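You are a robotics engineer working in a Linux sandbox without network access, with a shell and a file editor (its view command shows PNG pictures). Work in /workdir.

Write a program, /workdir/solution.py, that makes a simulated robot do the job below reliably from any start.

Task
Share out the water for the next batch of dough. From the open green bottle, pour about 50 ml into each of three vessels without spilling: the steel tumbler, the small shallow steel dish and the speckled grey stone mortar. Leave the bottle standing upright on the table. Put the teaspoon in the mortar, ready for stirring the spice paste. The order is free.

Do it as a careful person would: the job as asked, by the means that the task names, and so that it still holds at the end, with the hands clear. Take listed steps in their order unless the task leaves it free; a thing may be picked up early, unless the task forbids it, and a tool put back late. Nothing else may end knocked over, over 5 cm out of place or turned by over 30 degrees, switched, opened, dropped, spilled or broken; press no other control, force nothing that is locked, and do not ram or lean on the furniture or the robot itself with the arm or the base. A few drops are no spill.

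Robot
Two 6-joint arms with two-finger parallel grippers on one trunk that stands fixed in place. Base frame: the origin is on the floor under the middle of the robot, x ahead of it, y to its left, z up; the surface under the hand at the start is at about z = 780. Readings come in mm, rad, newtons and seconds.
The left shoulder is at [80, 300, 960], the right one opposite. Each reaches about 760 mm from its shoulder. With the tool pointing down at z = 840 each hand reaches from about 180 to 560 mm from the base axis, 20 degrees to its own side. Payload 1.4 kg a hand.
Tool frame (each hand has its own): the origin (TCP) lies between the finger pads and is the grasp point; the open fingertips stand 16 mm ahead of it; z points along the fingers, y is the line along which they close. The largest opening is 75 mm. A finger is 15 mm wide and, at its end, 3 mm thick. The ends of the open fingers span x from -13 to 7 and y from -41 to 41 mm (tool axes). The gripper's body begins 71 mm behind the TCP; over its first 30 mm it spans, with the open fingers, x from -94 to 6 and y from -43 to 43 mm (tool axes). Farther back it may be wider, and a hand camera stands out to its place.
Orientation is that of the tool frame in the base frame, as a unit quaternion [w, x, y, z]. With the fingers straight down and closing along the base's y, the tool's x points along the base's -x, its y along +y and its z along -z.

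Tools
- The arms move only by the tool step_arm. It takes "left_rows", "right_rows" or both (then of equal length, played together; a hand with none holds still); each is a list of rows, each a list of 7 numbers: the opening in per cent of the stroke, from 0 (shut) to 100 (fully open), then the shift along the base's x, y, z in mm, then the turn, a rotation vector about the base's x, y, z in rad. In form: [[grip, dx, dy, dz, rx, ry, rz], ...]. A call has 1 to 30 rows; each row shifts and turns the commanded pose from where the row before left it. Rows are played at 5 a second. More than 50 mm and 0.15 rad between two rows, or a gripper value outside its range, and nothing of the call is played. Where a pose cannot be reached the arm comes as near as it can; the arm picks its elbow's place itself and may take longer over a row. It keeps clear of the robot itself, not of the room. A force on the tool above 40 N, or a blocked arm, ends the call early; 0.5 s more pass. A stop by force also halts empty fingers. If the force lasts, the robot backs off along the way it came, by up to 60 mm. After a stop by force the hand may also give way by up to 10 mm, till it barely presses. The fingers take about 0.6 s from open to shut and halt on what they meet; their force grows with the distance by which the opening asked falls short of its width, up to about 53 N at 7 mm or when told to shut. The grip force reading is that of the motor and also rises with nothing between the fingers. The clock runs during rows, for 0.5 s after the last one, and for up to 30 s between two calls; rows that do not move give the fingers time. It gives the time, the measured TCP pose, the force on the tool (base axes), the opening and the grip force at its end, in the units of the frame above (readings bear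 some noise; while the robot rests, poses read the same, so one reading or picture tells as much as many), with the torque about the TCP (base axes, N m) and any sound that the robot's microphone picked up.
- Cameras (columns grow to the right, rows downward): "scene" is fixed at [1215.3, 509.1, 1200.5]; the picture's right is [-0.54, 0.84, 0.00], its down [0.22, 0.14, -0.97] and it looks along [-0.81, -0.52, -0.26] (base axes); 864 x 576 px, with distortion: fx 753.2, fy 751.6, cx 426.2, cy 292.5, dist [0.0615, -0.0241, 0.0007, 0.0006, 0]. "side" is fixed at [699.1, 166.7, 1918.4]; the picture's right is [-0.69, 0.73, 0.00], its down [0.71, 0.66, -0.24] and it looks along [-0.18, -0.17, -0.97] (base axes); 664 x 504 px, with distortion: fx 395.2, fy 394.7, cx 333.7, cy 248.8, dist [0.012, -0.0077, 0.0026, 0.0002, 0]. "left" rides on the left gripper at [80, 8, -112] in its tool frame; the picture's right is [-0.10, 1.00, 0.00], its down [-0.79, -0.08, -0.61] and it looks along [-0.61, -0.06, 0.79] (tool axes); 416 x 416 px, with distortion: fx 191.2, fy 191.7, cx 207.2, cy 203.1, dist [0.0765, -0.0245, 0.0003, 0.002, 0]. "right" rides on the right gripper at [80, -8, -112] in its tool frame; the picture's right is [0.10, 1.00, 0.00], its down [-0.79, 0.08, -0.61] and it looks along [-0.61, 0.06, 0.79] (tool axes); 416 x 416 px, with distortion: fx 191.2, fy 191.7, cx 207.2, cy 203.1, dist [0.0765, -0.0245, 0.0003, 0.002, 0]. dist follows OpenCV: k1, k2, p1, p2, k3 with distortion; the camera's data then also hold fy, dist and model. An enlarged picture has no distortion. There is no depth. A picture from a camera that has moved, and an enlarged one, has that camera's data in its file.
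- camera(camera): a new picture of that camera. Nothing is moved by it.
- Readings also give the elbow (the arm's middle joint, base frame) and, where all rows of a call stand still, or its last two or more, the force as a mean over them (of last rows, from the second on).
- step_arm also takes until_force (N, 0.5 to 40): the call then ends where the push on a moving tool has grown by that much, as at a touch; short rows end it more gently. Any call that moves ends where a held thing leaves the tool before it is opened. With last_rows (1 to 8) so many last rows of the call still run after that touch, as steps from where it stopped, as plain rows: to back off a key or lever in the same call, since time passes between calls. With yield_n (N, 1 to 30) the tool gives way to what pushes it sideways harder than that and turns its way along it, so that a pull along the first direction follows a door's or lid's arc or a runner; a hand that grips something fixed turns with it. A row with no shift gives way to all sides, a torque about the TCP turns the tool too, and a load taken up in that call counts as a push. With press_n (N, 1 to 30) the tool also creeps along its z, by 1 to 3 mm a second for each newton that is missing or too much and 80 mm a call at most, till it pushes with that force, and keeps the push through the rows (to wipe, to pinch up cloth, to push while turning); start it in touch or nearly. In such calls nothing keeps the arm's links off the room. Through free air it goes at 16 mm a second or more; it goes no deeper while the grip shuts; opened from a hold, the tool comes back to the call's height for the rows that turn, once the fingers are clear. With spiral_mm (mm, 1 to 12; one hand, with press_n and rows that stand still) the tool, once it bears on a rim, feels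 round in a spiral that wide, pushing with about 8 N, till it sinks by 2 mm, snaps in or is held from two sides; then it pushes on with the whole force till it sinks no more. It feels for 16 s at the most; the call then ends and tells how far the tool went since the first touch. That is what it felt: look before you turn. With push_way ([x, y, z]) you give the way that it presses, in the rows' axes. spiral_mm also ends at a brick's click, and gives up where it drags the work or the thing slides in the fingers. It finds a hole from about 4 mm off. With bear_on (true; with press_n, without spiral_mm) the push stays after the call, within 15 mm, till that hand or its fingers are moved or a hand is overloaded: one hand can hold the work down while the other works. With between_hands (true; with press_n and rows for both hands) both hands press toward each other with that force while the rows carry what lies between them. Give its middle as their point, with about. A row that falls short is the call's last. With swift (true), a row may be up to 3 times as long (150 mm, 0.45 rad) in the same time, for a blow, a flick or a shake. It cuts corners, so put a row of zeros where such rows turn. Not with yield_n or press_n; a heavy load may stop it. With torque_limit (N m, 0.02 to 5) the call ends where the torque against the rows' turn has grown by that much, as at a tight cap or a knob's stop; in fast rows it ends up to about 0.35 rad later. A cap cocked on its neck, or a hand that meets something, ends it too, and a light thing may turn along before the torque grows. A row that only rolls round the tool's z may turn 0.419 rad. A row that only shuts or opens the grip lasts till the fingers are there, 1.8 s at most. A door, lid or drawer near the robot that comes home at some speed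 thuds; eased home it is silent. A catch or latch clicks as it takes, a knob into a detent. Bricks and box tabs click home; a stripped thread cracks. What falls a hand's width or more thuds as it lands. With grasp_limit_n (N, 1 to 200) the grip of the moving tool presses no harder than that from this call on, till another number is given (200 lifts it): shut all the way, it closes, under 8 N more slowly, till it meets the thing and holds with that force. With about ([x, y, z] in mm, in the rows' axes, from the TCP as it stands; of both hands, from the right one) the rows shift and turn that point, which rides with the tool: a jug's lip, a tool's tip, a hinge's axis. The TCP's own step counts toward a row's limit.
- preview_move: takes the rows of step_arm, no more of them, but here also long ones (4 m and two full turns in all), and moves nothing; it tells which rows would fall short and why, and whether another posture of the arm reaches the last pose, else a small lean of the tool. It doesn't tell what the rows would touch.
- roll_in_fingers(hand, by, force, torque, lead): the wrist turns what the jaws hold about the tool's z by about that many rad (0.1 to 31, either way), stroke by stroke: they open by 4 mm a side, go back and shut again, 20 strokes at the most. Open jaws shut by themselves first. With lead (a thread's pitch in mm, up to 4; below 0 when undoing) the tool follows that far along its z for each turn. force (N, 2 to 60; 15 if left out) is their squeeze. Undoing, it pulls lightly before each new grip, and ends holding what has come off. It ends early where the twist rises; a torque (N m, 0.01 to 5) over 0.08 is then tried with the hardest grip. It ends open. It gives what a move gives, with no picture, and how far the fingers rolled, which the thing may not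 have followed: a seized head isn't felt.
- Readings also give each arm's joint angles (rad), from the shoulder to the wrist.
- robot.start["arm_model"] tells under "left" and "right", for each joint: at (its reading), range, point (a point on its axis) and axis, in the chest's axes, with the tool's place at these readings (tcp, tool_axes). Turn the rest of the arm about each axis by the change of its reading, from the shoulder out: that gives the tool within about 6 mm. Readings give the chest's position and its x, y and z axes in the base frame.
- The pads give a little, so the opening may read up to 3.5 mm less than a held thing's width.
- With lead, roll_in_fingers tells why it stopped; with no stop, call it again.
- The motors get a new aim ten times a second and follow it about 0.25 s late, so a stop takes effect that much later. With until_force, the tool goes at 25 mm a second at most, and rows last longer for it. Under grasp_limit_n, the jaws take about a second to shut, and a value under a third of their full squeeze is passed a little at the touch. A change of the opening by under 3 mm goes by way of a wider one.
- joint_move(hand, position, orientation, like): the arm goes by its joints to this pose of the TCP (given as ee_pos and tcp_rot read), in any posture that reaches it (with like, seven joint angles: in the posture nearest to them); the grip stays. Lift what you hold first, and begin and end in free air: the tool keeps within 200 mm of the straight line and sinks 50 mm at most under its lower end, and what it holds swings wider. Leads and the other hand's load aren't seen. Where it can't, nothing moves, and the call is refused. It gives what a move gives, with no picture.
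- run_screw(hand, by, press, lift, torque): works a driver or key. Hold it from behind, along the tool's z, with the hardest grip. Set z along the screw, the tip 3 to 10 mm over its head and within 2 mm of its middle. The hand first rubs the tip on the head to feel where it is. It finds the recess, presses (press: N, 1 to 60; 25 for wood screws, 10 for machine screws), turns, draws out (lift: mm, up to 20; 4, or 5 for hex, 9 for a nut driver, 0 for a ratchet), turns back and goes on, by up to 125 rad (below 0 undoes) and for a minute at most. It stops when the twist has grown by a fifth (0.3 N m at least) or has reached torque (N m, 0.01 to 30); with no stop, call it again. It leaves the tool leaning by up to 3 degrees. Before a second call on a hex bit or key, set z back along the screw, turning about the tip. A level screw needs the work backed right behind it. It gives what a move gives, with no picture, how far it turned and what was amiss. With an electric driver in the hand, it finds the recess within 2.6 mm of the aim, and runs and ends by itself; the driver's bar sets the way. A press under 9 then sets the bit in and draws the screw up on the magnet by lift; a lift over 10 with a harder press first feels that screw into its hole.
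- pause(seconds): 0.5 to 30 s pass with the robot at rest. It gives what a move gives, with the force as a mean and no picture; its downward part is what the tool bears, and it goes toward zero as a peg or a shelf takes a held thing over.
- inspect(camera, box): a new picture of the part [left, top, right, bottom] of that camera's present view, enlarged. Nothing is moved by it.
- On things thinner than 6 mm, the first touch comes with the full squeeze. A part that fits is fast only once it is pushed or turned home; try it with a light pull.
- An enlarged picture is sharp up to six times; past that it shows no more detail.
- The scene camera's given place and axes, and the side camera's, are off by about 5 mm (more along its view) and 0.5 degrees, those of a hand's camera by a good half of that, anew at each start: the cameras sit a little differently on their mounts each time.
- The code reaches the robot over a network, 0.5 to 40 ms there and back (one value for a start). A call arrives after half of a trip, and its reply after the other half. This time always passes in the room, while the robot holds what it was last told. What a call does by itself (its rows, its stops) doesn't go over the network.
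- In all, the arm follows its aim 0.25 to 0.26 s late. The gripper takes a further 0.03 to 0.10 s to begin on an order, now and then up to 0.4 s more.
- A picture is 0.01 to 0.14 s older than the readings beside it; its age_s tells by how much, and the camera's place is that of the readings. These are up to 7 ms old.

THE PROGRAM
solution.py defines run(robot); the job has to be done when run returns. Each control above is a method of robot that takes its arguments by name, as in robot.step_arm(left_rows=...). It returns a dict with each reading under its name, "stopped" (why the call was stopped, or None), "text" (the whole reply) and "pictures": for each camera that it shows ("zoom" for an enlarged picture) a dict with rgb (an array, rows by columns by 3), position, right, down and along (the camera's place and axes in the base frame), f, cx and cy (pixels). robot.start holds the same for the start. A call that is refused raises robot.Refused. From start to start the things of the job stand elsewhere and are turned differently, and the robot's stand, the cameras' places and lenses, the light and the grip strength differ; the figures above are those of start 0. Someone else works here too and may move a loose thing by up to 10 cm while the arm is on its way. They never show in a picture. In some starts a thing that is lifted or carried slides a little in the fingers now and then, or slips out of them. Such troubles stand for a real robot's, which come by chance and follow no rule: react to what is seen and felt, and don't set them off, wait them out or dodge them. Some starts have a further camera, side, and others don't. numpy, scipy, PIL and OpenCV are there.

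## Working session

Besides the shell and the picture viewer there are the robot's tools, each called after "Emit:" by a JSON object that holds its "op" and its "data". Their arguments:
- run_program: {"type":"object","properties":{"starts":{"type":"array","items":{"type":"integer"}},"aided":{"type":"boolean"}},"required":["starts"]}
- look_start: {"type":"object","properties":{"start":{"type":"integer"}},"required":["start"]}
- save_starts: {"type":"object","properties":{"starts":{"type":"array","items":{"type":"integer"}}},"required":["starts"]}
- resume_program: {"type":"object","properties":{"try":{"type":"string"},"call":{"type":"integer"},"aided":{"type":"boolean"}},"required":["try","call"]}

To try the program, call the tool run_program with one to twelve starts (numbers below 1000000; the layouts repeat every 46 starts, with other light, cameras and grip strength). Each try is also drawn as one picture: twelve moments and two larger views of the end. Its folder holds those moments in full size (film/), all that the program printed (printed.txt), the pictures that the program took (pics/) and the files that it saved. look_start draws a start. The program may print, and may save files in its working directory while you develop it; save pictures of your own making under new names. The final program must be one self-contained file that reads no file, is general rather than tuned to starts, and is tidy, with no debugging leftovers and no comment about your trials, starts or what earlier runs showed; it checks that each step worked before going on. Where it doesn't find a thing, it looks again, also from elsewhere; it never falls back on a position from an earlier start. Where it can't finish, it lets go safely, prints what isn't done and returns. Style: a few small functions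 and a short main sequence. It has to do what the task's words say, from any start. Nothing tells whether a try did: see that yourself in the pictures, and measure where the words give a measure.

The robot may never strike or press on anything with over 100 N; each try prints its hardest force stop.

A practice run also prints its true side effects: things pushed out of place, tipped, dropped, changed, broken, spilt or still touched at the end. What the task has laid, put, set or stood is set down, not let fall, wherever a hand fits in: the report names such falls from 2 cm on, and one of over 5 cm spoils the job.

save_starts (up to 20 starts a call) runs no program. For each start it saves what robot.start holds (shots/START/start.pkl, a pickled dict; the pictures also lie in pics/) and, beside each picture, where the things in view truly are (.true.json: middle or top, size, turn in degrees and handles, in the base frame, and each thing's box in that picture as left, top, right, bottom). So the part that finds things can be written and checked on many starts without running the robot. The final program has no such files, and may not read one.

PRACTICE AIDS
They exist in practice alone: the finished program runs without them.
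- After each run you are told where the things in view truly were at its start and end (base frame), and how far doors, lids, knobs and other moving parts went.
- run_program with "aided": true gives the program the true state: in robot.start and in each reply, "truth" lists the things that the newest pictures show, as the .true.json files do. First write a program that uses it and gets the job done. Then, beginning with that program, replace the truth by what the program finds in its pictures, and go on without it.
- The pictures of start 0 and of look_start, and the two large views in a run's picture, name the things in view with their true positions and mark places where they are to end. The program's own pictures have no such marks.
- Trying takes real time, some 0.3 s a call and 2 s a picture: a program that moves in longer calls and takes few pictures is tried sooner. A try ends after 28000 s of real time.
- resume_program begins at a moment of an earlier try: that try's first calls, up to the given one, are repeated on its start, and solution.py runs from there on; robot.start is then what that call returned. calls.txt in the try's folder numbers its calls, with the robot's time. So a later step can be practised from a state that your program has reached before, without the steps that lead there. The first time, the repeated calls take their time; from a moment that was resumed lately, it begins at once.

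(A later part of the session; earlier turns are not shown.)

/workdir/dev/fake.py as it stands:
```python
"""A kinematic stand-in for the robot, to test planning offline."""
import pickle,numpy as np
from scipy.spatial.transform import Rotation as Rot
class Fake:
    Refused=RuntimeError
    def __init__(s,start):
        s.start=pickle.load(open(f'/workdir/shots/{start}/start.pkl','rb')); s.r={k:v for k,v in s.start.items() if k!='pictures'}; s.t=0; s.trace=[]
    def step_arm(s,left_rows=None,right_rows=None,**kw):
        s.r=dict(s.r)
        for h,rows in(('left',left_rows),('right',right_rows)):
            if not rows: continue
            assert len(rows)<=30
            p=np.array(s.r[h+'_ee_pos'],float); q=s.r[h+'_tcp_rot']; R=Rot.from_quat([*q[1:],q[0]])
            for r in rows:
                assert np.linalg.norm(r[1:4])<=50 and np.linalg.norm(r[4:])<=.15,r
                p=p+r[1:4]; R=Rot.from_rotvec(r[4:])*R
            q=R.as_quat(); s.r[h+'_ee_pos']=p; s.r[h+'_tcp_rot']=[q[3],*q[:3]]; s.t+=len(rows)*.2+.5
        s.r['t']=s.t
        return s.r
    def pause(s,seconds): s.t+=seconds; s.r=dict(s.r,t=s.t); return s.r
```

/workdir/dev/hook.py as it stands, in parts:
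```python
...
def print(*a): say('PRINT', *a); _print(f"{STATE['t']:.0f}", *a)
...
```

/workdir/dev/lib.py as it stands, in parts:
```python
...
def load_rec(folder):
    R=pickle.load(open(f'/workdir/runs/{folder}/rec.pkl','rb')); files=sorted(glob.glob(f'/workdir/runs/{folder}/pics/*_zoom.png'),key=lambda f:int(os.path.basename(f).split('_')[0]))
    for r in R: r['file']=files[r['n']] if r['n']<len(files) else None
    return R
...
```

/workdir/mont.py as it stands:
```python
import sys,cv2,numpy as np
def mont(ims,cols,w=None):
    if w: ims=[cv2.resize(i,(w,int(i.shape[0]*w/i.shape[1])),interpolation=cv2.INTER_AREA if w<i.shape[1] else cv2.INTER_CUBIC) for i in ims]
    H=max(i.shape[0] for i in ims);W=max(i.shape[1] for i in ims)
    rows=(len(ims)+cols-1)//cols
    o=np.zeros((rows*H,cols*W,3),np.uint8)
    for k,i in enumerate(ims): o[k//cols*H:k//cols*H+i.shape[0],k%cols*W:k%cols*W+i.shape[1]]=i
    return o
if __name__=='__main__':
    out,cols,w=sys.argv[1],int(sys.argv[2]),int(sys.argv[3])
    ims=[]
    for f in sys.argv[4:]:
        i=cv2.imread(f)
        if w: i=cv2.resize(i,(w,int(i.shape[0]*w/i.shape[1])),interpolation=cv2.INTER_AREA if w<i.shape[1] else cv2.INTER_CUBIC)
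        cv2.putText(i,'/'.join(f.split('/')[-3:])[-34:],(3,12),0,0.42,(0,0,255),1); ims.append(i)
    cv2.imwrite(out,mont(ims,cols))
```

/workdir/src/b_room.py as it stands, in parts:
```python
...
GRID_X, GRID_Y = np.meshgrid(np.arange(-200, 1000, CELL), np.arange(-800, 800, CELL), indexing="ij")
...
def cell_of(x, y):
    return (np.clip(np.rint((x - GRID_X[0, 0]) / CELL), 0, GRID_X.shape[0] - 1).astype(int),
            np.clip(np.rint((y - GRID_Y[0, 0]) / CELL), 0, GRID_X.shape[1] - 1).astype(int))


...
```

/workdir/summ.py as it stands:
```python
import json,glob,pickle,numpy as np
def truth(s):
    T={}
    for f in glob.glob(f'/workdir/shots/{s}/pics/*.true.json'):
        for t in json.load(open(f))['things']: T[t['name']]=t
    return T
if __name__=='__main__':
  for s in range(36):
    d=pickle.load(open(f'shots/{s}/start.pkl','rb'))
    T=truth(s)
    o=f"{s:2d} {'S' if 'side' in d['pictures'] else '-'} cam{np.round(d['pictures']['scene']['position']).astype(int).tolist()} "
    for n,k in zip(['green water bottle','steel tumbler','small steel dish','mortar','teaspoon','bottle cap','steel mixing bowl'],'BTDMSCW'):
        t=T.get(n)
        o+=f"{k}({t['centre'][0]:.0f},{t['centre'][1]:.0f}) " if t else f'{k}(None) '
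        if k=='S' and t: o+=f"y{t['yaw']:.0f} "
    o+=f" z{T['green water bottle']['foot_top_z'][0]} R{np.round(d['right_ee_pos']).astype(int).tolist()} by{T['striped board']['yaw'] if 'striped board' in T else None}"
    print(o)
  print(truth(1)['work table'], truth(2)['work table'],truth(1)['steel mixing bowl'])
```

```bash
cd /workdir && cat src/g_spoon.py; cat dev/hook.py; cat dev/lib.py; ls dev; cat build.sh
```

```text
# ---------------------------------------------------------------- the teaspoon

PINCH, TIGHT = 30.0, 7.0


def spoon_grips():
    """Tool poses in the spoon's frame, with the fingertips on the table beside the handle: as they reach it, as they
    hold it (a spoon met at an angle swings into line when the fingers shut), and how awkward each is."""
    along, facing, lean, skew = combinations((-90, -55), (0, 180), (-46, -38, -28, -15, 0, 14, 26), (0, -30, 30))
    finger = turn("y", 180 + lean) @ shift(-3, 0, -15.5)
    return (shift(along) @ turn("z", facing + skew) @ finger, shift(along) @ turn("z", facing) @ finger,
            0.06 * np.abs(lean - 10) + 0.25 * np.abs(skew))


REACHES, HOLDS, AWKWARD = spoon_grips()


def pick_eases(arm, tools, blocks):
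    """The ease of coming down to each tool pose; the fingertips are meant to touch the table."""
    blocks, tools = {**blocks, "table": block(GRID_X > -1e3, TABLE - 22)}, tools[..., None, :, :]
    return np.minimum(arm.ease(shift(z=50) @ tools, blocks), arm.ease(tools, blocks, opening=PINCH))


def way_to_rest(tools):
    return np.stack([shift(z=95) @ tools, tools, shift(z=25) @ tools @ shift(z=-35)], -3)


def best_rests(kitchen, arm, holds):
    """For each hold, the best way to lean the spoon into the mortar: its ease, and the spoon's pose in the mortar's frame."""
    heading, slope, roll = combinations(np.arange(0, 360, 10), (44, 52, 62, 75), (-50, -25, 0, 25, 50))
    rests = turn("z", heading) @ shift(np.interp(slope, (44, 62), (18, 0)), 0, 26) @ turn("y", slope) @ turn("x", roll) @ shift(-23, 0, -9)
    eases = arm.ease(way_to_rest(kitchen.things["mortar"].pose @ rests @ holds[:, None]), kitchen.blocks("spoon"), opening=PINCH)
    best = (np.minimum(eases, 14) - 0.12 * np.abs(slope - 50) - 0.05 * np.abs(roll)).argmax(1)
    return eases[range(len(best)), best], rests[best]


def best_pick(kitchen, limits):
    """The best arm and grip for the spoon where it lies, given a further limit on the ease of each: (ease, arm, grip)."""
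    tools = kitchen.things["spoon"].pose @ REACHES
    eases = np.minimum([pick_eases(arm, tools, kitchen.blocks("spoon")) for arm in kitchen.arms], limits)
    arm, grip = np.unravel_index((np.minimum(eases, 14) - AWKWARD + 20 * (eases >= TIGHT)).argmax(), eases.shape)
    return eases[arm, grip], kitchen.arms[arm], grip


def touch_table(arm, tool):
    """Come down on a pose at which the fingertips touch the table, and rest there lightly."""
    arm.move(shift(z=14) @ tool, speed=90)
    arm.settle(2.5)
    for depth in (6, 11, 16):
        arm.move(shift(z=-depth) @ tool, speed=30)
        if arm.tool[2, 3] > tool[2, 3] - depth + 6:
            break


def lift_spoon(kitchen, arm, grip):
    spoon = kitchen.things["spoon"]
    kitchen.park(kitchen.other(arm))
    kitchen.go_to(arm, shift(z=80) @ spoon.pose @ REACHES[grip])
    for up in (80, 55):
        arm.move(shift(z=up) @ spoon.pose @ REACHES[grip])
        arm.settle()
        if kitchen.examine(arm, "spoon") > 25:
            raise Trouble("the spoon has been moved")
    arm.jaws(PINCH / 0.75)
    touch_table(arm, spoon.pose @ REACHES[grip])
    arm.jaws(0, grasp_limit_n=35)
    arm.move(shift(z=90) @ spoon.pose @ REACHES[grip], speed=90)
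    if not 1.5 < arm.opening < 14:
        raise Trouble("the fingers missed the spoon")
    arm.spoon = inv(HOLDS[grip])
    kitchen.standing.remove("spoon")


def free_beds(kitchen, arm, hold):
    """Poses in which an arm can lay the spoon on the bare cloth, nearest to its last place first, and their eases."""
    blocks, spots = kitchen.blocks("spoon"), kitchen.free_spots(36, 12, "spoon")[0]
    spots = spots[np.argsort(norm(spots - kitchen.things["spoon"].pose[:3, 3], axis=1))]
    poses = (shift(*spots.T)[:, None] @ YAWS[::2] @ shift(47)).reshape(-1, 4, 4)
    eases = np.minimum(pick_eases(arm, poses @ hold, blocks), clearance(without(blocks, "table"), place_balls(poses, SPOON_BALLS)))
    if not (eases > ENOUGH).any():
        raise Trouble("no free spot for the spoon")
    return poses[eases > ENOUGH][:1500], eases[eases > ENOUGH][:1500]


def lay_spoon(kitchen, arm, pose):
    tool = pose @ inv(arm.spoon)
    kitchen.park(kitchen.other(arm))
    kitchen.go_to(arm, shift(z=80) @ tool)
    touch_table(arm, tool)
    arm.spoon, kitchen.things["spoon"].pose = None, pose
    kitchen.standing.add("spoon")
    arm.jaws(PINCH / 0.75)
    arm.move(shift(z=80) @ tool, speed=90)
    arm.jaws(100)


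def lay_spoon_handy(kitchen, limits):
    """Move the spoon to a free spot, turned so that it can go from there into the mortar."""
    room, arm, grip = best_pick(kitchen, ROOMY)
    if room < 3:
        raise Trouble("no hand can get at the spoon")
    poses, eases = free_beds(kitchen, arm, HOLDS[grip])
    onward = np.max([np.minimum(pick_eases(taker, poses[:, None] @ REACHES[limit > TIGHT], kitchen.blocks("spoon")),
                                (limit - AWKWARD)[limit > TIGHT]).max(1, initial=0) for taker, limit in zip(kitchen.arms, limits)], 0)
    if onward.max() < 3:
        raise Trouble("no handy spot for the spoon")
    lift_spoon(kitchen, arm, grip)
    lay_spoon(kitchen, arm, poses[np.minimum(np.minimum(eases, onward), 15).argmax()])


def take_spoon(kitchen):
    kitchen.need("spoon", "mortar")
    limits = [best_rests(kitchen, arm, HOLDS)[0] for arm in kitchen.arms]
    if best_pick(kitchen, limits)[0] < TIGHT:
        lay_spoon_handy(kitchen, limits)
    room, arm, grip = best_pick(kitchen, limits)
    if room < 0:
        raise Trouble("no way to get the spoon into the mortar")
    lift_spoon(kitchen, arm, grip)
    return arm


def spoon_in_mortar(kitchen):
    """Whether the pictures show the spoon's handle leaning on the mortar's rim."""
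    mortar, spoon = kitchen.things["mortar"], kitchen.things["spoon"]
    views = kitchen.pictures(kitchen.arms, place(mortar.pose, mortar.core), 90)
    adjust(kitchen.errors, kitchen.find_again("mortar", views) or kitchen.lose("mortar"))
    heading, rim, skew, slope = combinations(range(0, 360, 3), (44, 48, 52), range(-30, 31, 6), range(40, 65, 4))
    poses = mortar.pose @ turn("z", heading) @ shift(-rim, 0, 88) @ turn("z", skew) @ turn("y", slope) @ shift(63, 0, -7)
    return len(views) > 1 and np.sort([spoon.trace(view, poses, -45) for view in views], 0)[-2].max() > 0.3


def lower_spoon(kitchen, arm):
    """Line the held spoon up over the mortar by the pictures, lower it in and let go."""
    mortar, spoon = kitchen.things["mortar"], kitchen.things["spoon"]
    rest = best_rests(kitchen, arm, inv(arm.spoon)[None])[1][0]
    kitchen.watch_vessel(arm, way_to_rest(mortar.pose @ rest @ inv(arm.spoon)), "mortar")
    arm.settle()
    if kitchen.examine(kitchen.other(arm), "mortar") > 20:
        raise Trouble("the mortar has been moved")
    views = kitchen.picture(arm) + kitchen.pictures([kitchen.other(arm)], place(arm.tool @ arm.spoon, spoon.points), 50)
    held, arm.spoon = arm.spoon, best_slide(arm.spoon, lambda grips: sum(spoon.trace(view, arm.tool @ grips) for view in views))
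    if norm(place(arm.spoon - held, [(0, 0, 0)])) > 25:
        raise Trouble("the spoon has slid in the fingers")
    above, down, away = way_to_rest(mortar.pose @ rest @ inv(arm.spoon))
    for tool in (above, shift(z=20) @ down):
        arm.move(tool, speed=90)
        arm.settle(3)
    arm.move(down, speed=40)
    arm.spoon = None
    arm.jaws(PINCH / 0.75)
    arm.move(away, shift(z=80) @ away, speed=90)
    arm.jaws(100)


def put_spoon(kitchen):
    kitchen.need("mortar")
    arm = next((arm for arm in kitchen.arms if arm.spoon is not None), None)
    if not arm and "spoon" not in kitchen.standing and spoon_in_mortar(kitchen):
        return
    lower_spoon(kitchen, arm or take_spoon(kitchen))
    if not spoon_in_mortar(kitchen):
        raise Trouble("the spoon is not to be seen in the mortar")


# ---------------------------------------------------------------- the job

def rise(arm):
    """Take the hand up from its starting place, to where nothing on the table reaches."""
    up = shift(z=95) @ arm.tool
    arm.move(up, shift(*up[:2, 3], 1095) @ turn("y", 140))


def back_off(kitchen, arm):
    """After trouble: note a load that was lost, and bring an empty hand up into free air."""
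    arm.wait(0.5)
    if arm.bottle is not None and arm.opening < 20:
        let_go_bottle(kitchen, arm)
    if arm.opening < 1.5:
        arm.spoon = None
    if arm.bottle is None and arm.spoon is None:
        arm.jaws(100)
        if arm.tool[2, 3] < TABLE + 280:
            back = arm.tool @ shift(z=-60)
            arm.move(back, shift(z=70) @ back, speed=90)


def leave_bottle(kitchen):
    for arm in kitchen.arms:
        if arm.bottle is not None:
            stand_bottle(kitchen, arm)
    kitchen.need("bottle")


def clear_hands(kitchen):
    for arm in kitchen.arms:
        if arm.spoon is not None:
            lay_spoon(kitchen, arm, free_beds(kitchen, arm, inv(arm.spoon))[0][0])
        kitchen.park(arm)


def attempt(kitchen, name, step, *details):
    for tries in range(6):
        try:
            for arm in kitchen.arms if tries else ():
                back_off(kitchen, arm)
            step(kitchen, *details)
            kitchen.done.add(name)
            return
        except (Trouble, kitchen.robot.Refused) as trouble:
            print(f"{name}: {trouble}")
    print(f"Not done: {name}")


def run(robot):
    kitchen = Kitchen(robot)
    for arm in kitchen.arms:
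        rise(arm)
    for name in VESSELS:
        attempt(kitchen, name, pour, name)
    attempt(kitchen, "bottle", leave_bottle)
    attempt(kitchen, "spoon", put_spoon)
    attempt(kitchen, "clear hands", clear_hands)


# ---------------------------------------------------------------- DEV HOOKS
import pickle, time, traceback
np.set_printoptions(precision=1, suppress=True, linewidth=200)
NAMES = {'bottle': 'green water bottle', 'tumbler': 'steel tumbler', 'dish': 'small steel dish', 'mortar': 'mortar', 'spoon': 'teaspoon'}
LOG, REC, TRUTH, STATE = [], [], {}, {'t': 0}
def say(*a):
    LOG.append(f"{STATE['t']:.0f} " + ' '.join(str(x) for x in a)); open('log.txt', 'w').write('\n'.join(LOG) + '\n')
class Spy:
    def __init__(s, r): s.r, s.start, s.Refused = r, r.start, r.Refused
    def __getattr__(s, n):
        def call(**k):
            o = getattr(s.r, n)(**k); STATE['t'] = o.get('t', STATE['t']); STATE['calls'] = STATE.get('calls', 0) + 1
            for t in o.get('truth') or []: TRUTH[t['name']] = t
            if n == 'inspect': STATE['fresh'] = [t['name'] for t in o.get('truth') or []]
            if n == 'inspect': STATE['pic'] = {k: v for k, v in o['pictures']['zoom'].items() if k != 'rgb'}; STATE['n'] = STATE.get('n', -1) + 1
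            return o
        return call
def true_of(n):
    t = TRUTH.get(NAMES[n])
    return t and f"true {t['centre']} yaw {t.get('yaw')} tilt {t.get('tilt')} z {t.get('foot_top_z')}"
def believed(k, n):
    p = k.things[n].pose; c = place(p, [(-47, 0, 7) if n == 'spoon' else (0, 0, k.things[n].height / 2)])[0]
    return f"{n} {c} tilt {tilt(p):.1f} " + (f"yaw {bearing(p[1, 0], p[0, 0]):.0f} " if n == 'spoon' else '') + f"votes {k.things[n].votes:.2f} {true_of(n)}"
def wrap(owner, name, after):
    f = owner[name] if isinstance(owner, dict) else getattr(owner, name)
    def g(*a, **k):
        r = f(*a, **k); after(r, *a, **k); return r
    owner.__setitem__(name, g) if isinstance(owner, dict) else setattr(owner, name, g)
def rec_picture(r, k, arm, middle=None, *a, **kw):
    if r:
        v = r[0]; REC.append(dict(n=STATE['n'], t=STATE['t'], by=[f.name for f in traceback.extract_stack() if f.name not in ('g', '<listcomp>', 'pictures', 'rec_picture', '<lambda>')][-3:], name=arm.name if arm else 'scene', pic=STATE['pic'], pose=v.pose, pixel=v.pixel,
            tint=k.tints[arm.name if arm else 'scene'], clear=np.packbits(v.clear > 0), things={n: t.pose for n, t in k.things.items()}, truth=dict(TRUTH), tools={a.name: (a.tool, a.bottle, a.spoon) for a in k.arms},
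            joints={a.name: a.joints for a in k.arms}, errors=(k.errors.values, k.errors.spread), mounts={a.name: a.mount for a in k.arms}))
def err(arm):
    s = steps_between(np.array([arm.tools(arm.goal), arm.tool]))[0]; R = arm.tool[:3, :3]
    return f"err(tool) {s[:3] @ R} {np.degrees(s[3:]) @ R} bias {arm.bias}"
def held(k, arm):
    p = arm.tool @ arm.bottle; d = arm.bottle @ BODY
    return f"bottle {place(p, [(0, 0, 127)])[0]} tilt {tilt(p):.2f} slide {d[[0, 2], 3]} {bearing(d[0, 2], d[0, 0]):.1f} {true_of('bottle')}"
G = globals()
wrap(Kitchen, 'picture', rec_picture)
wrap(Kitchen, 'survey', lambda r, k, *a: [say('survey', believed(k, n)) for n in k.standing] + [say('  ', p, k.errors[p]) for p in Errors.DOUBTS] + [cv2.imwrite('map.png', np.maximum(np.max([(d == 0) * min(2 * (top - TABLE) + 60, 255) for n, (d, top) in k.blocks('table').items()], 0), k.bare * 50).astype(np.uint8)[::-1, ::-1])])
wrap(Kitchen, 'examine', lambda r, k, arm, n: say(f'examine {r:.1f}', believed(k, n), 'off', k.errors[arm.name + ' joints']))
wrap(Kitchen, 'examine_grip', lambda r, k, arm, n=None, **kw: say('grip', held(k, arm), '|', believed(k, n) if n else ''))
wrap(Arm, 'settle', lambda r, arm, *a: say('  settle', arm.name[0], arm.tool[:3, 3], err(arm)))
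wrap(Arm, 'jaws', lambda r, arm, g, **k: say('  jaws', arm.name[0], g, arm.opening, arm.tool[:3, 3], err(arm), 'call', STATE['calls']))
wrap(G, 'tip', lambda r, k, arm, n, lip, spin, angle: say(f'TIP {n} {arm.name} want {angle:.2f} reached {r and round(r, 2)} spin {spin} head {bearing(lip[1, 0], lip[0, 0]):.0f} h {lip[2, 3] - k.things[n].height:.0f}', 'call', STATE['calls']) or STATE['brief'].append(n[0] + ('x' if r is None else '')))
wrap(G, 'water_level', lambda r, k, v, p: say('  level', v.arm and v.arm.name, r))
wrap(G, 'gauge', lambda r, k, arm: say(f'GAUGE {r:.1f} eq tilt {tilt_for(r):.2f}', 'call', STATE['calls']) or STATE['brief'].append(round(r)))
wrap(G, 'lift_bottle', lambda r, k, arm, g: STATE['brief'].append('L' + arm.name[0] + 'N' * (g is NECK)))
wrap(G, 'lift_spoon', lambda r, k, arm, g: say('lift_spoon', arm.name, g) or STATE['brief'].append('S' + arm.name[0]))
wrap(G, 'spoon_in_mortar', lambda r, k: say('in mortar', r, true_of('spoon'), true_of('mortar')) or STATE['brief'].append(f'in={r}'))
_slide = best_slide
def best_slide(grip, score):
    g = _slide(grip, score); d = g @ inv(grip); say('  slid by', d[[0, 2], 3], round(bearing(d[0, 2], d[0, 0]), 1), 'score', np.round(score(np.array([grip, g])) * 100)); return g
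_print = print
def print(*a): say('PRINT', *a); _print(f"{STATE['t']:.0f}", *a)
_run = run
def run(robot):
    t0 = time.time(); STATE['brief'] = []
    try: _run(Spy(robot))
    except Exception: print(traceback.format_exc()[-1500:])
    finally: pickle.dump(REC, open('rec.pkl', 'wb')); print('real', round(time.time() - t0), *STATE['brief'])
import os; os.environ['OPENBLAS_NUM_THREADS']='1'; os.environ.setdefault('MALLOC_TRIM_THRESHOLD_','1000000000')
import sys,glob,pickle,time; sys.path.insert(0,'/workdir/dev'); sys.path.insert(0,'/workdir')
import ctypes; ctypes.CDLL('libc.so.6').mallopt(-1,2**30); ctypes.CDLL('libc.so.6').mallopt(-3,2**25)
from mont import mont
from summ import truth
for f in sorted(glob.glob('/workdir/src/[a-'+os.environ.get('UPTO','z')+']_*.py')): exec(compile(open(f).read(),f,'exec'))
np.set_printoptions(precision=2,suppress=True,linewidth=200)
NAMES={'bottle':'green water bottle','tumbler':'steel tumbler','dish':'small steel dish','mortar':'mortar','spoon':'teaspoon'}
def true_poses(s):
    T=truth(s); return {k:shift(*T[n]['centre'][:2],TABLE)@(turn('z',T[n]['yaw'])@shift(47) if k=='spoon' else np.eye(4)) for k,n in NAMES.items()}
def draw(v,rgb,things,k=1):
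    im=cv2.resize(rgb[...,::-1],None,fx=k,fy=k,interpolation=cv2.INTER_CUBIC)
    for t in things:
        _,px,nr,sh=t.outline(v,t.pose)
        for q in px[sh]:
            if np.abs(q).max()<5000: cv2.circle(im,tuple(np.rint((q+.5)*k-.5).astype(int).tolist()),1,(0,0,255),-1)
    return im
from fake import Fake
def load_rec(folder):
    R=pickle.load(open(f'/workdir/runs/{folder}/rec.pkl','rb')); files=sorted(glob.glob(f'/workdir/runs/{folder}/pics/*_zoom.png'),key=lambda f:int(os.path.basename(f).split('_')[0]))
    for r in R: r['file']=files[r['n']] if r['n']<len(files) else None
    return R
def rec_view(r,pixel=None):
    rgb=cv2.imread(r['file'])[...,::-1].copy(); p=r['pose'].copy()
    v=View({**r['pic'],'rgb':rgb},r['tint'],pixel or r['pixel'],lambda:p,r['name']!='scene'); v.rgb=rgb
    v.clear=np.unpackbits(r['clear'])[:v.clear.size].reshape(v.clear.shape).astype(np.float32)
    return v
e1.py
e2.py
e3.py
e4.py
e5.py
e6.py
e7.py
ed.py
fake.py
fitted.pkl
grid.py
hook.py
kin.py
lib.py
opt_survey.py
replay.py
showmaps.py
showsv.py
stub.py
t_aim.py
t_cal0.py
t_cal1.py
t_cal2.py
t_clut.py
t_creep.py
t_dbg.py
t_disc.py
t_dry.py
t_err.py
t_err2.py
t_exam.py
t_fill.py
t_fitall.py
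t_geom.py
t_gpics.py
t_hand.py
t_held.py
t_inm.py
t_level0.py
t_level1.py
t_loc.py
t_mask.py
t_mount.py
t_own.py
t_plan.py
t_rect.py
t_shape.py
t_spoon.py
t_sv.py
t_sv2.py
t_tips.py
t_tips2.py
truecams.pkl
util.py
cd /workdir; cat src/[a-z]_*.py "$@" > solution.py; python3 -m py_compile solution.py && wc -l solution.py
```

```bash
cd /workdir && ls runs/012_start2 runs/012_start2/film; grep -n -A60 "GAUGE 2[0-9]" runs/012_start2/log.txt | cut -c1-260 | head -120; cat runs/012_start2/printed.txt
```

```text
runs/012_start2:
calls.txt
film
film.png
log.txt
map.png
pics
printed.txt
rec.pkl
solution.py

runs/012_start2/film:
00_0s.png
01_20s.png
02_58s.png
03_74s.png
04_100s.png
05_120s.png
06_154s.png
07_186s.png
08_233s.png
09_279s.png
10_350s.png
11_396s.png
112:247 GAUGE 25.9 eq tilt 103.02 call 198
113-258   settle r [ 396.5  131.7 1021. ] err(tool) [-0.7 -1.1  0.9] [ 0.3 -0.1 -0.1] bias [ 0.1  0.5 -0.3 -1.5 -0.  -0.2]
114-258   slid by [-3.9  5.2] 3.4 score [249. 291.]
115-258 grip bottle [ 396.2  131.3 1037.2] tilt 1.49 slide [-1.3  1.9] 1.2 true [400.0, 130.0, 1036.0] yaw 143.0 tilt 0 z [909.0, 1163.0] | 
116-262   settle r [392.9 127.6 917. ] err(tool) [-1.1 -0.9 -0.8] [0.2 0.  0. ] bias [ 0.1  0.5 -0.3 -1.5 -0.  -0.2]
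117-262   slid by [-0.2 -0.6] -0.1 score [273. 283.]
118-262 grip bottle [392.  126.6 933.5] tilt 0.45 slide [-1.7  1.6] 0.7 true [396.0, 126.0, 933.0] yaw 143.0 tilt 2 z [805.0, 1061.0] | 
119-267   jaws r 100 75.0 [393.4 129.5 892.4] err(tool) [-0.4 -0.4  0. ] [-0.1  0.  -0.1] bias [0. 0. 0. 0. 0. 0.] call 211
120-269 examine 1.2 bottle [394.2 132.3 906.8] tilt 0.0 votes 1.57 true [401.0, 132.0, 907.0] yaw 143.0 tilt 0 z [780.0, 1034.0] off [ 0.1  0.1 -0.1  1.6  1.5  2.8]
121-284   settle r [ 664.1 -367.6  873.5] err(tool) [ 0.1  0.3 -0.9] [ 0.  -0.2  0. ] bias [-0.   0.5  0.6 -0.1  0.3 -0.1]
122-284 examine 1.3 spoon [ 666.4 -368.2  787. ] tilt 0.0 yaw -134 votes 1.17 true [677.0, -366.0, 787.0] yaw -135.0 tilt 0 z [780.0, 794.0] off [ 0.1  0.1 -0.1  1.8  1.6  2.8]
123-287   settle r [ 661.6 -365.7  850.3] err(tool) [-0.4 -0.3 -3. ] [0.4 0.2 0.1] bias [-0.   0.5  0.6 -0.1  0.3 -0.1]
124-287 examine 0.2 spoon [ 666.5 -368.2  787. ] tilt 0.0 yaw -134 votes 1.10 true [677.0, -366.0, 787.0] yaw -135.0 tilt 0 z [780.0, 794.0] off [ 0.   0.1 -0.1  1.8  1.6  2.8]
125-290   jaws r 40.0 29.5 [ 661.3 -365.3  847.8] err(tool) [ 1.2  0.2 -1.3] [ 0.2  0.2 -0.2] bias [-0.   0.5  0.6 -0.1  0.3 -0.1] call 224
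126-292   settle r [ 661.5 -365.3  805.6] err(tool) [ 2.2  0.2 -0.4] [ 0.2  0.4 -0. ] bias [-0.1  1.   0.  -0.3 -0.  -0. ]
127-295   jaws r 0 2.0 [ 666.5 -365.2  794.4] err(tool) [-7.5 -1.1 -2.9] [ 0.  -1.  -0.3] bias [-0.1  1.   0.  -0.3 -0.  -0. ] call 228
128-297 lift_spoon right 64
129-304   settle r [ 559.5 -351.4  804.9] err(tool) [ 1.2 -0.4  1.7] [-0.  -0.2 -0.2] bias [ 0.3  0.7 -0.2 -0.1  0.6 -0.1]
130-307   jaws r 40.0 29.9 [ 562.7 -351.9  794.6] err(tool) [-6.6  2.8 -4.2] [-0.5 -1.1  0.4] bias [ 0.3  0.7 -0.2 -0.1  0.6 -0.1] call 235
131-310   jaws r 100 74.9 [ 558.1 -351.8  863.1] err(tool) [ 6.8 -1.6  7.2] [ 0.8 -0.5 -1.1] bias [ 0.3  0.7 -0.2 -0.1  0.6 -0.1] call 237
132-316   settle r [ 534.5 -387.3  827.7] err(tool) [ 20.3 -20.   47.5] [ 8.7  3.5 -2.4] bias [-0.1  0.9 -8.   5.8 -0.3 -0. ]
133-316 PRINT spoon: the spoon is not where it was
134-319   jaws r 100 74.9 [ 534.6 -387.5  827.9] err(tool) [ 20.  -20.   47.4] [ 8.7  3.5 -2.4] bias [-0.1  0.9 -8.   5.8 -0.3 -0. ] call 247
135-322   jaws l 100 75.0 [ 292.5  464.9 1198. ] err(tool) [-1.2 -0.5  1.2] [ 0.2 -0.3  0.4] bias [0. 0. 0. 0. 0. 0.] call 250
136-322 in mortar False true [436.0, -213.0, 8.0] yaw -125.0 tilt 176 z [-3.0, 19.0] true [788.0, -402.0, 825.0] yaw 144.0 tilt 0 z [780.0, 870.0]
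137-357 survey bottle [394.2 131.7 906.8] tilt 0.0 votes 4.31 true [401.0, 132.0, 907.0] yaw 143.0 tilt 0 z [780.0, 1034.0]
138-357 survey dish [406.4 -37.6 795. ] tilt 0.0 votes 3.53 true [414.0, -37.0, 795.0] yaw -69.0 tilt 0 z [780.0, 811.0]
139-357 survey spoon [698.9 279.7 787. ] tilt 0.0 yaw 119 votes 0.44 true [436.0, -213.0, 8.0] yaw -125.0 tilt 176 z [-3.0, 19.0]
140-357 survey tumbler [628.3 -34.2 827. ] tilt 0.0 votes 1.93 true [636.0, -33.0, 828.0] yaw 24.0 tilt 0 z [780.0, 875.0]
141-357 survey mortar [ 778.8 -404.7  823.8] tilt 0.0 votes 1.84 true [788.0, -402.0, 825.0] yaw 144.0 tilt 0 z [780.0, 870.0]
142-357    chest [-4.8  1.6 -1.4  0.1 -0.3 -0. ]
143-357    scene [-0.7 -1.9 -0.9 -0.  -0.3 -0.4]
144-357    left seat [ 0.5  0.1 -0.3 -0.   0.   0. ]
145-357    left joints [0.1 0.3 0.2 0.9 0.7 0.5]
146-357    left camera [ 0.2 -0.2 -0.  -0.2 -0.1 -0.1]
147-357    right seat [-0.5 -0.1  0.   0.1 -0.   0. ]
148-357    right joints [ 0.1  0.3 -0.3  1.1  1.9  3. ]
149-357    right camera [ 0.5 -0.  -1.  -0.3 -0.1  0. ]
150-357 PRINT spoon: no hand can get at the spoon
151-375   jaws r 100 74.9 [ 273.  -458.4 1227.7] err(tool) [-17.7  -1.5 -26.7] [-0.5 -0.9 -0.3] bias [-0.1  0.9 -8.   5.8 -0.3 -0. ] call 273
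152-377   jaws l 100 75.0 [ 289.1  466.  1196. ] err(tool) [1.1 1.4 0.1] [0.  0.5 0.4] bias [0. 0. 0. 0. 0. 0.] call 275
153-377 PRINT spoon: no hand can get at the spoon
154-381   jaws r 100 74.9 [ 273.  -458.4 1227.7] err(tool) [-17.7  -1.5 -26.7] [-0.5 -0.9 -0.3] bias [-0.1  0.9 -8.   5.8 -0.3 -0. ] call 277
155-383   jaws l 100 75.0 [ 289.2  466.  1196. ] err(tool) [1.1 1.3 0.2] [0.1 0.5 0.4] bias [0. 0. 0. 0. 0. 0.] call 279
156-383 PRINT spoon: no hand can get at the spoon
157-386   jaws r 100 74.9 [ 273.  -458.4 1227.6] err(tool) [-17.7  -1.5 -26.7] [-0.5 -0.9 -0.3] bias [-0.1  0.9 -8.   5.8 -0.3 -0. ] call 281
158-388   jaws l 100 75.0 [ 289.2  466.  1195.9] err(tool) [1.2 1.3 0.2] [0.1 0.5 0.4] bias [0. 0. 0. 0. 0. 0.] call 283
159-388 PRINT spoon: no hand can get at the spoon
160-394   jaws r 100 74.9 [ 273.  -458.4 1227.6] err(tool) [-17.6  -1.6 -26.7] [-0.3 -0.8 -0.3] bias [-0.1  0.9 -8.   5.8 -0.3 -0. ] call 285
161-396   jaws l 100 75.0 [ 289.2  466.  1195.8] err(tool) [1.3 1.3 0.3] [0.1 0.5 0.3] bias [0. 0. 0. 0. 0. 0.] call 287
162-396 PRINT spoon: no hand can get at the spoon
163-396 PRINT Not done: spoon
164-396 PRINT real 828 Lr 180 m 171 m 126 t 100 t 77 d 26 Sr in=False
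316 spoon: the spoon is not where it was
357 spoon: no hand can get at the spoon
377 spoon: no hand can get at the spoon
383 spoon: no hand can get at the spoon
388 spoon: no hand can get at the spoon
396 spoon: no hand can get at the spoon
396 Not done: spoon
396 real 828 Lr 180 m 171 m 126 t 100 t 77 d 26 Sr in=False
```

View /workdir/runs/012_start2/film.png

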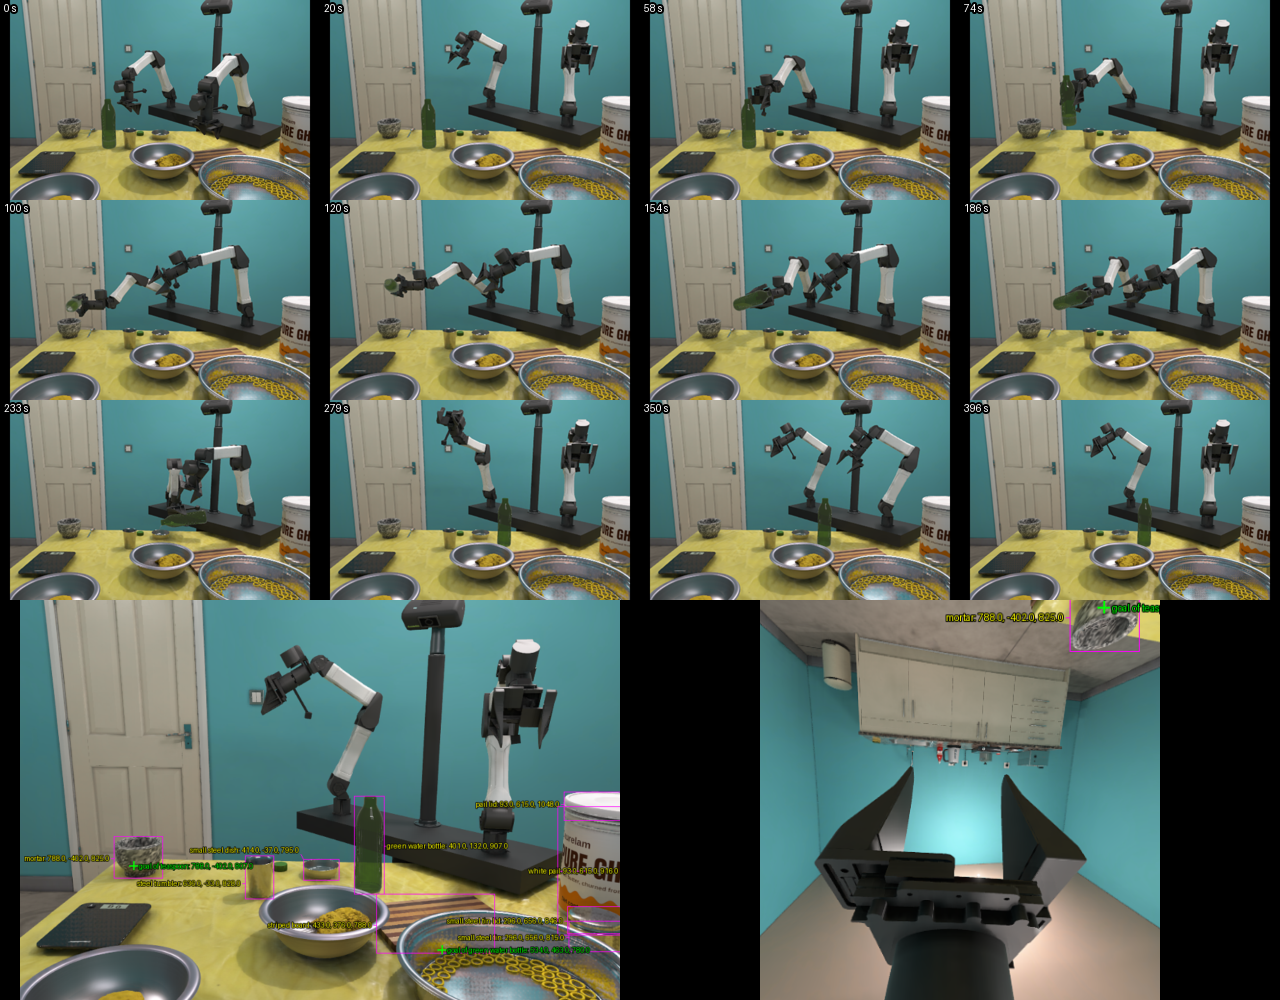

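```bash
cd /workdir && sed -n 220,250p runs/012_start2/calls.txt | cut -c1-240; python3 - <<'E'
import sys; sys.path.insert(0,'dev')
from lib import *
R=load_rec('012_start2')
for r in R:
    if 280<r['t']<325: print(r['t'],r['name'],r['by'],r['file'],r['truth'].get('teaspoon',{}).get('centre'))
E
```

```text
220 285.1 s inspect
221 286.6 s step_arm
222 286.6 s inspect
223 287.1 s inspect
224 290.1 s step_arm
225 291.2 s step_arm
226 291.9 s step_arm
227 293.3 s step_arm
228 295.4 s step_arm
229 297.1 s step_arm
230 301.6 s step_arm
231 302.9 s step_arm
232 303.7 s step_arm
233 304.4 s step_arm
234 305.8 s step_arm
235 307.1 s step_arm
236 308.7 s step_arm
237 310.0 s step_arm
238 311.6 s step_arm
239 312.4 s step_arm
240 313.1 s step_arm
241 314.1 s step_arm
242 314.8 s step_arm
243 315.6 s step_arm
244 315.6 s inspect
245 316.2 s inspect
246 317.8 s pause
247 318.9 s step_arm
248 320.0 s step_arm
249 321.1 s pause
250 322.2 s step_arm
284.2 scene ['lay_spoon_handy', 'lift_spoon', 'examine'] /workdir/runs/012_start2/pics/250_zoom.png [677.0, -366.0, 787.0]
284.2 right ['lay_spoon_handy', 'lift_spoon', 'examine'] /workdir/runs/012_start2/pics/251_zoom.png [677.0, -366.0, 787.0]
286.6 scene ['lay_spoon_handy', 'lift_spoon', 'examine'] /workdir/runs/012_start2/pics/253_zoom.png [677.0, -366.0, 787.0]
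286.6 right ['lay_spoon_handy', 'lift_spoon', 'examine'] /workdir/runs/012_start2/pics/254_zoom.png [677.0, -366.0, 787.0]
315.6 scene ['take_spoon', 'lift_spoon', 'examine'] /workdir/runs/012_start2/pics/277_zoom.png [436.0, -213.0, 8.0]
315.6 right ['take_spoon', 'lift_spoon', 'examine'] /workdir/runs/012_start2/pics/278_zoom.png [436.0, -213.0, 8.0]
322.2 scene ['attempt', 'put_spoon', 'spoon_in_mortar'] /workdir/runs/012_start2/pics/284_zoom.png [436.0, -213.0, 8.0]
322.2 right ['attempt', 'put_spoon', 'spoon_in_mortar'] /workdir/runs/012_start2/pics/285_zoom.png [436.0, -213.0, 8.0]
```

```bash
cd /workdir && python3 - <<'E'
import sys; sys.path.insert(0,'dev')
from lib import *
m=cv2.imread('runs/012_start2/map.png')
m=cv2.resize(m,None,fx=2,fy=2,interpolation=cv2.INTER_NEAREST)
def px(x,y):
    i,j=cell_of(x,y); return (int(2*(GRID_X.shape[1]-1-j)),int(2*(GRID_X.shape[0]-1-i)))
cv2.circle(m,px(560,-351),4,(0,0,255),-1); cv2.circle(m,px(666,-368),4,(0,255,0),-1); cv2.circle(m,px(534,-387),4,(255,0,0),-1)
cv2.imwrite('v/m.png',m)
E
python3 mont.py v/a.png 3 520 v/m.png runs/012_start2/pics/253_zoom.png runs/012_start2/pics/254_zoom.png runs/012_start2/pics/277_zoom.png runs/012_start2/pics/278_zoom.png
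```

```text
(no output)
```

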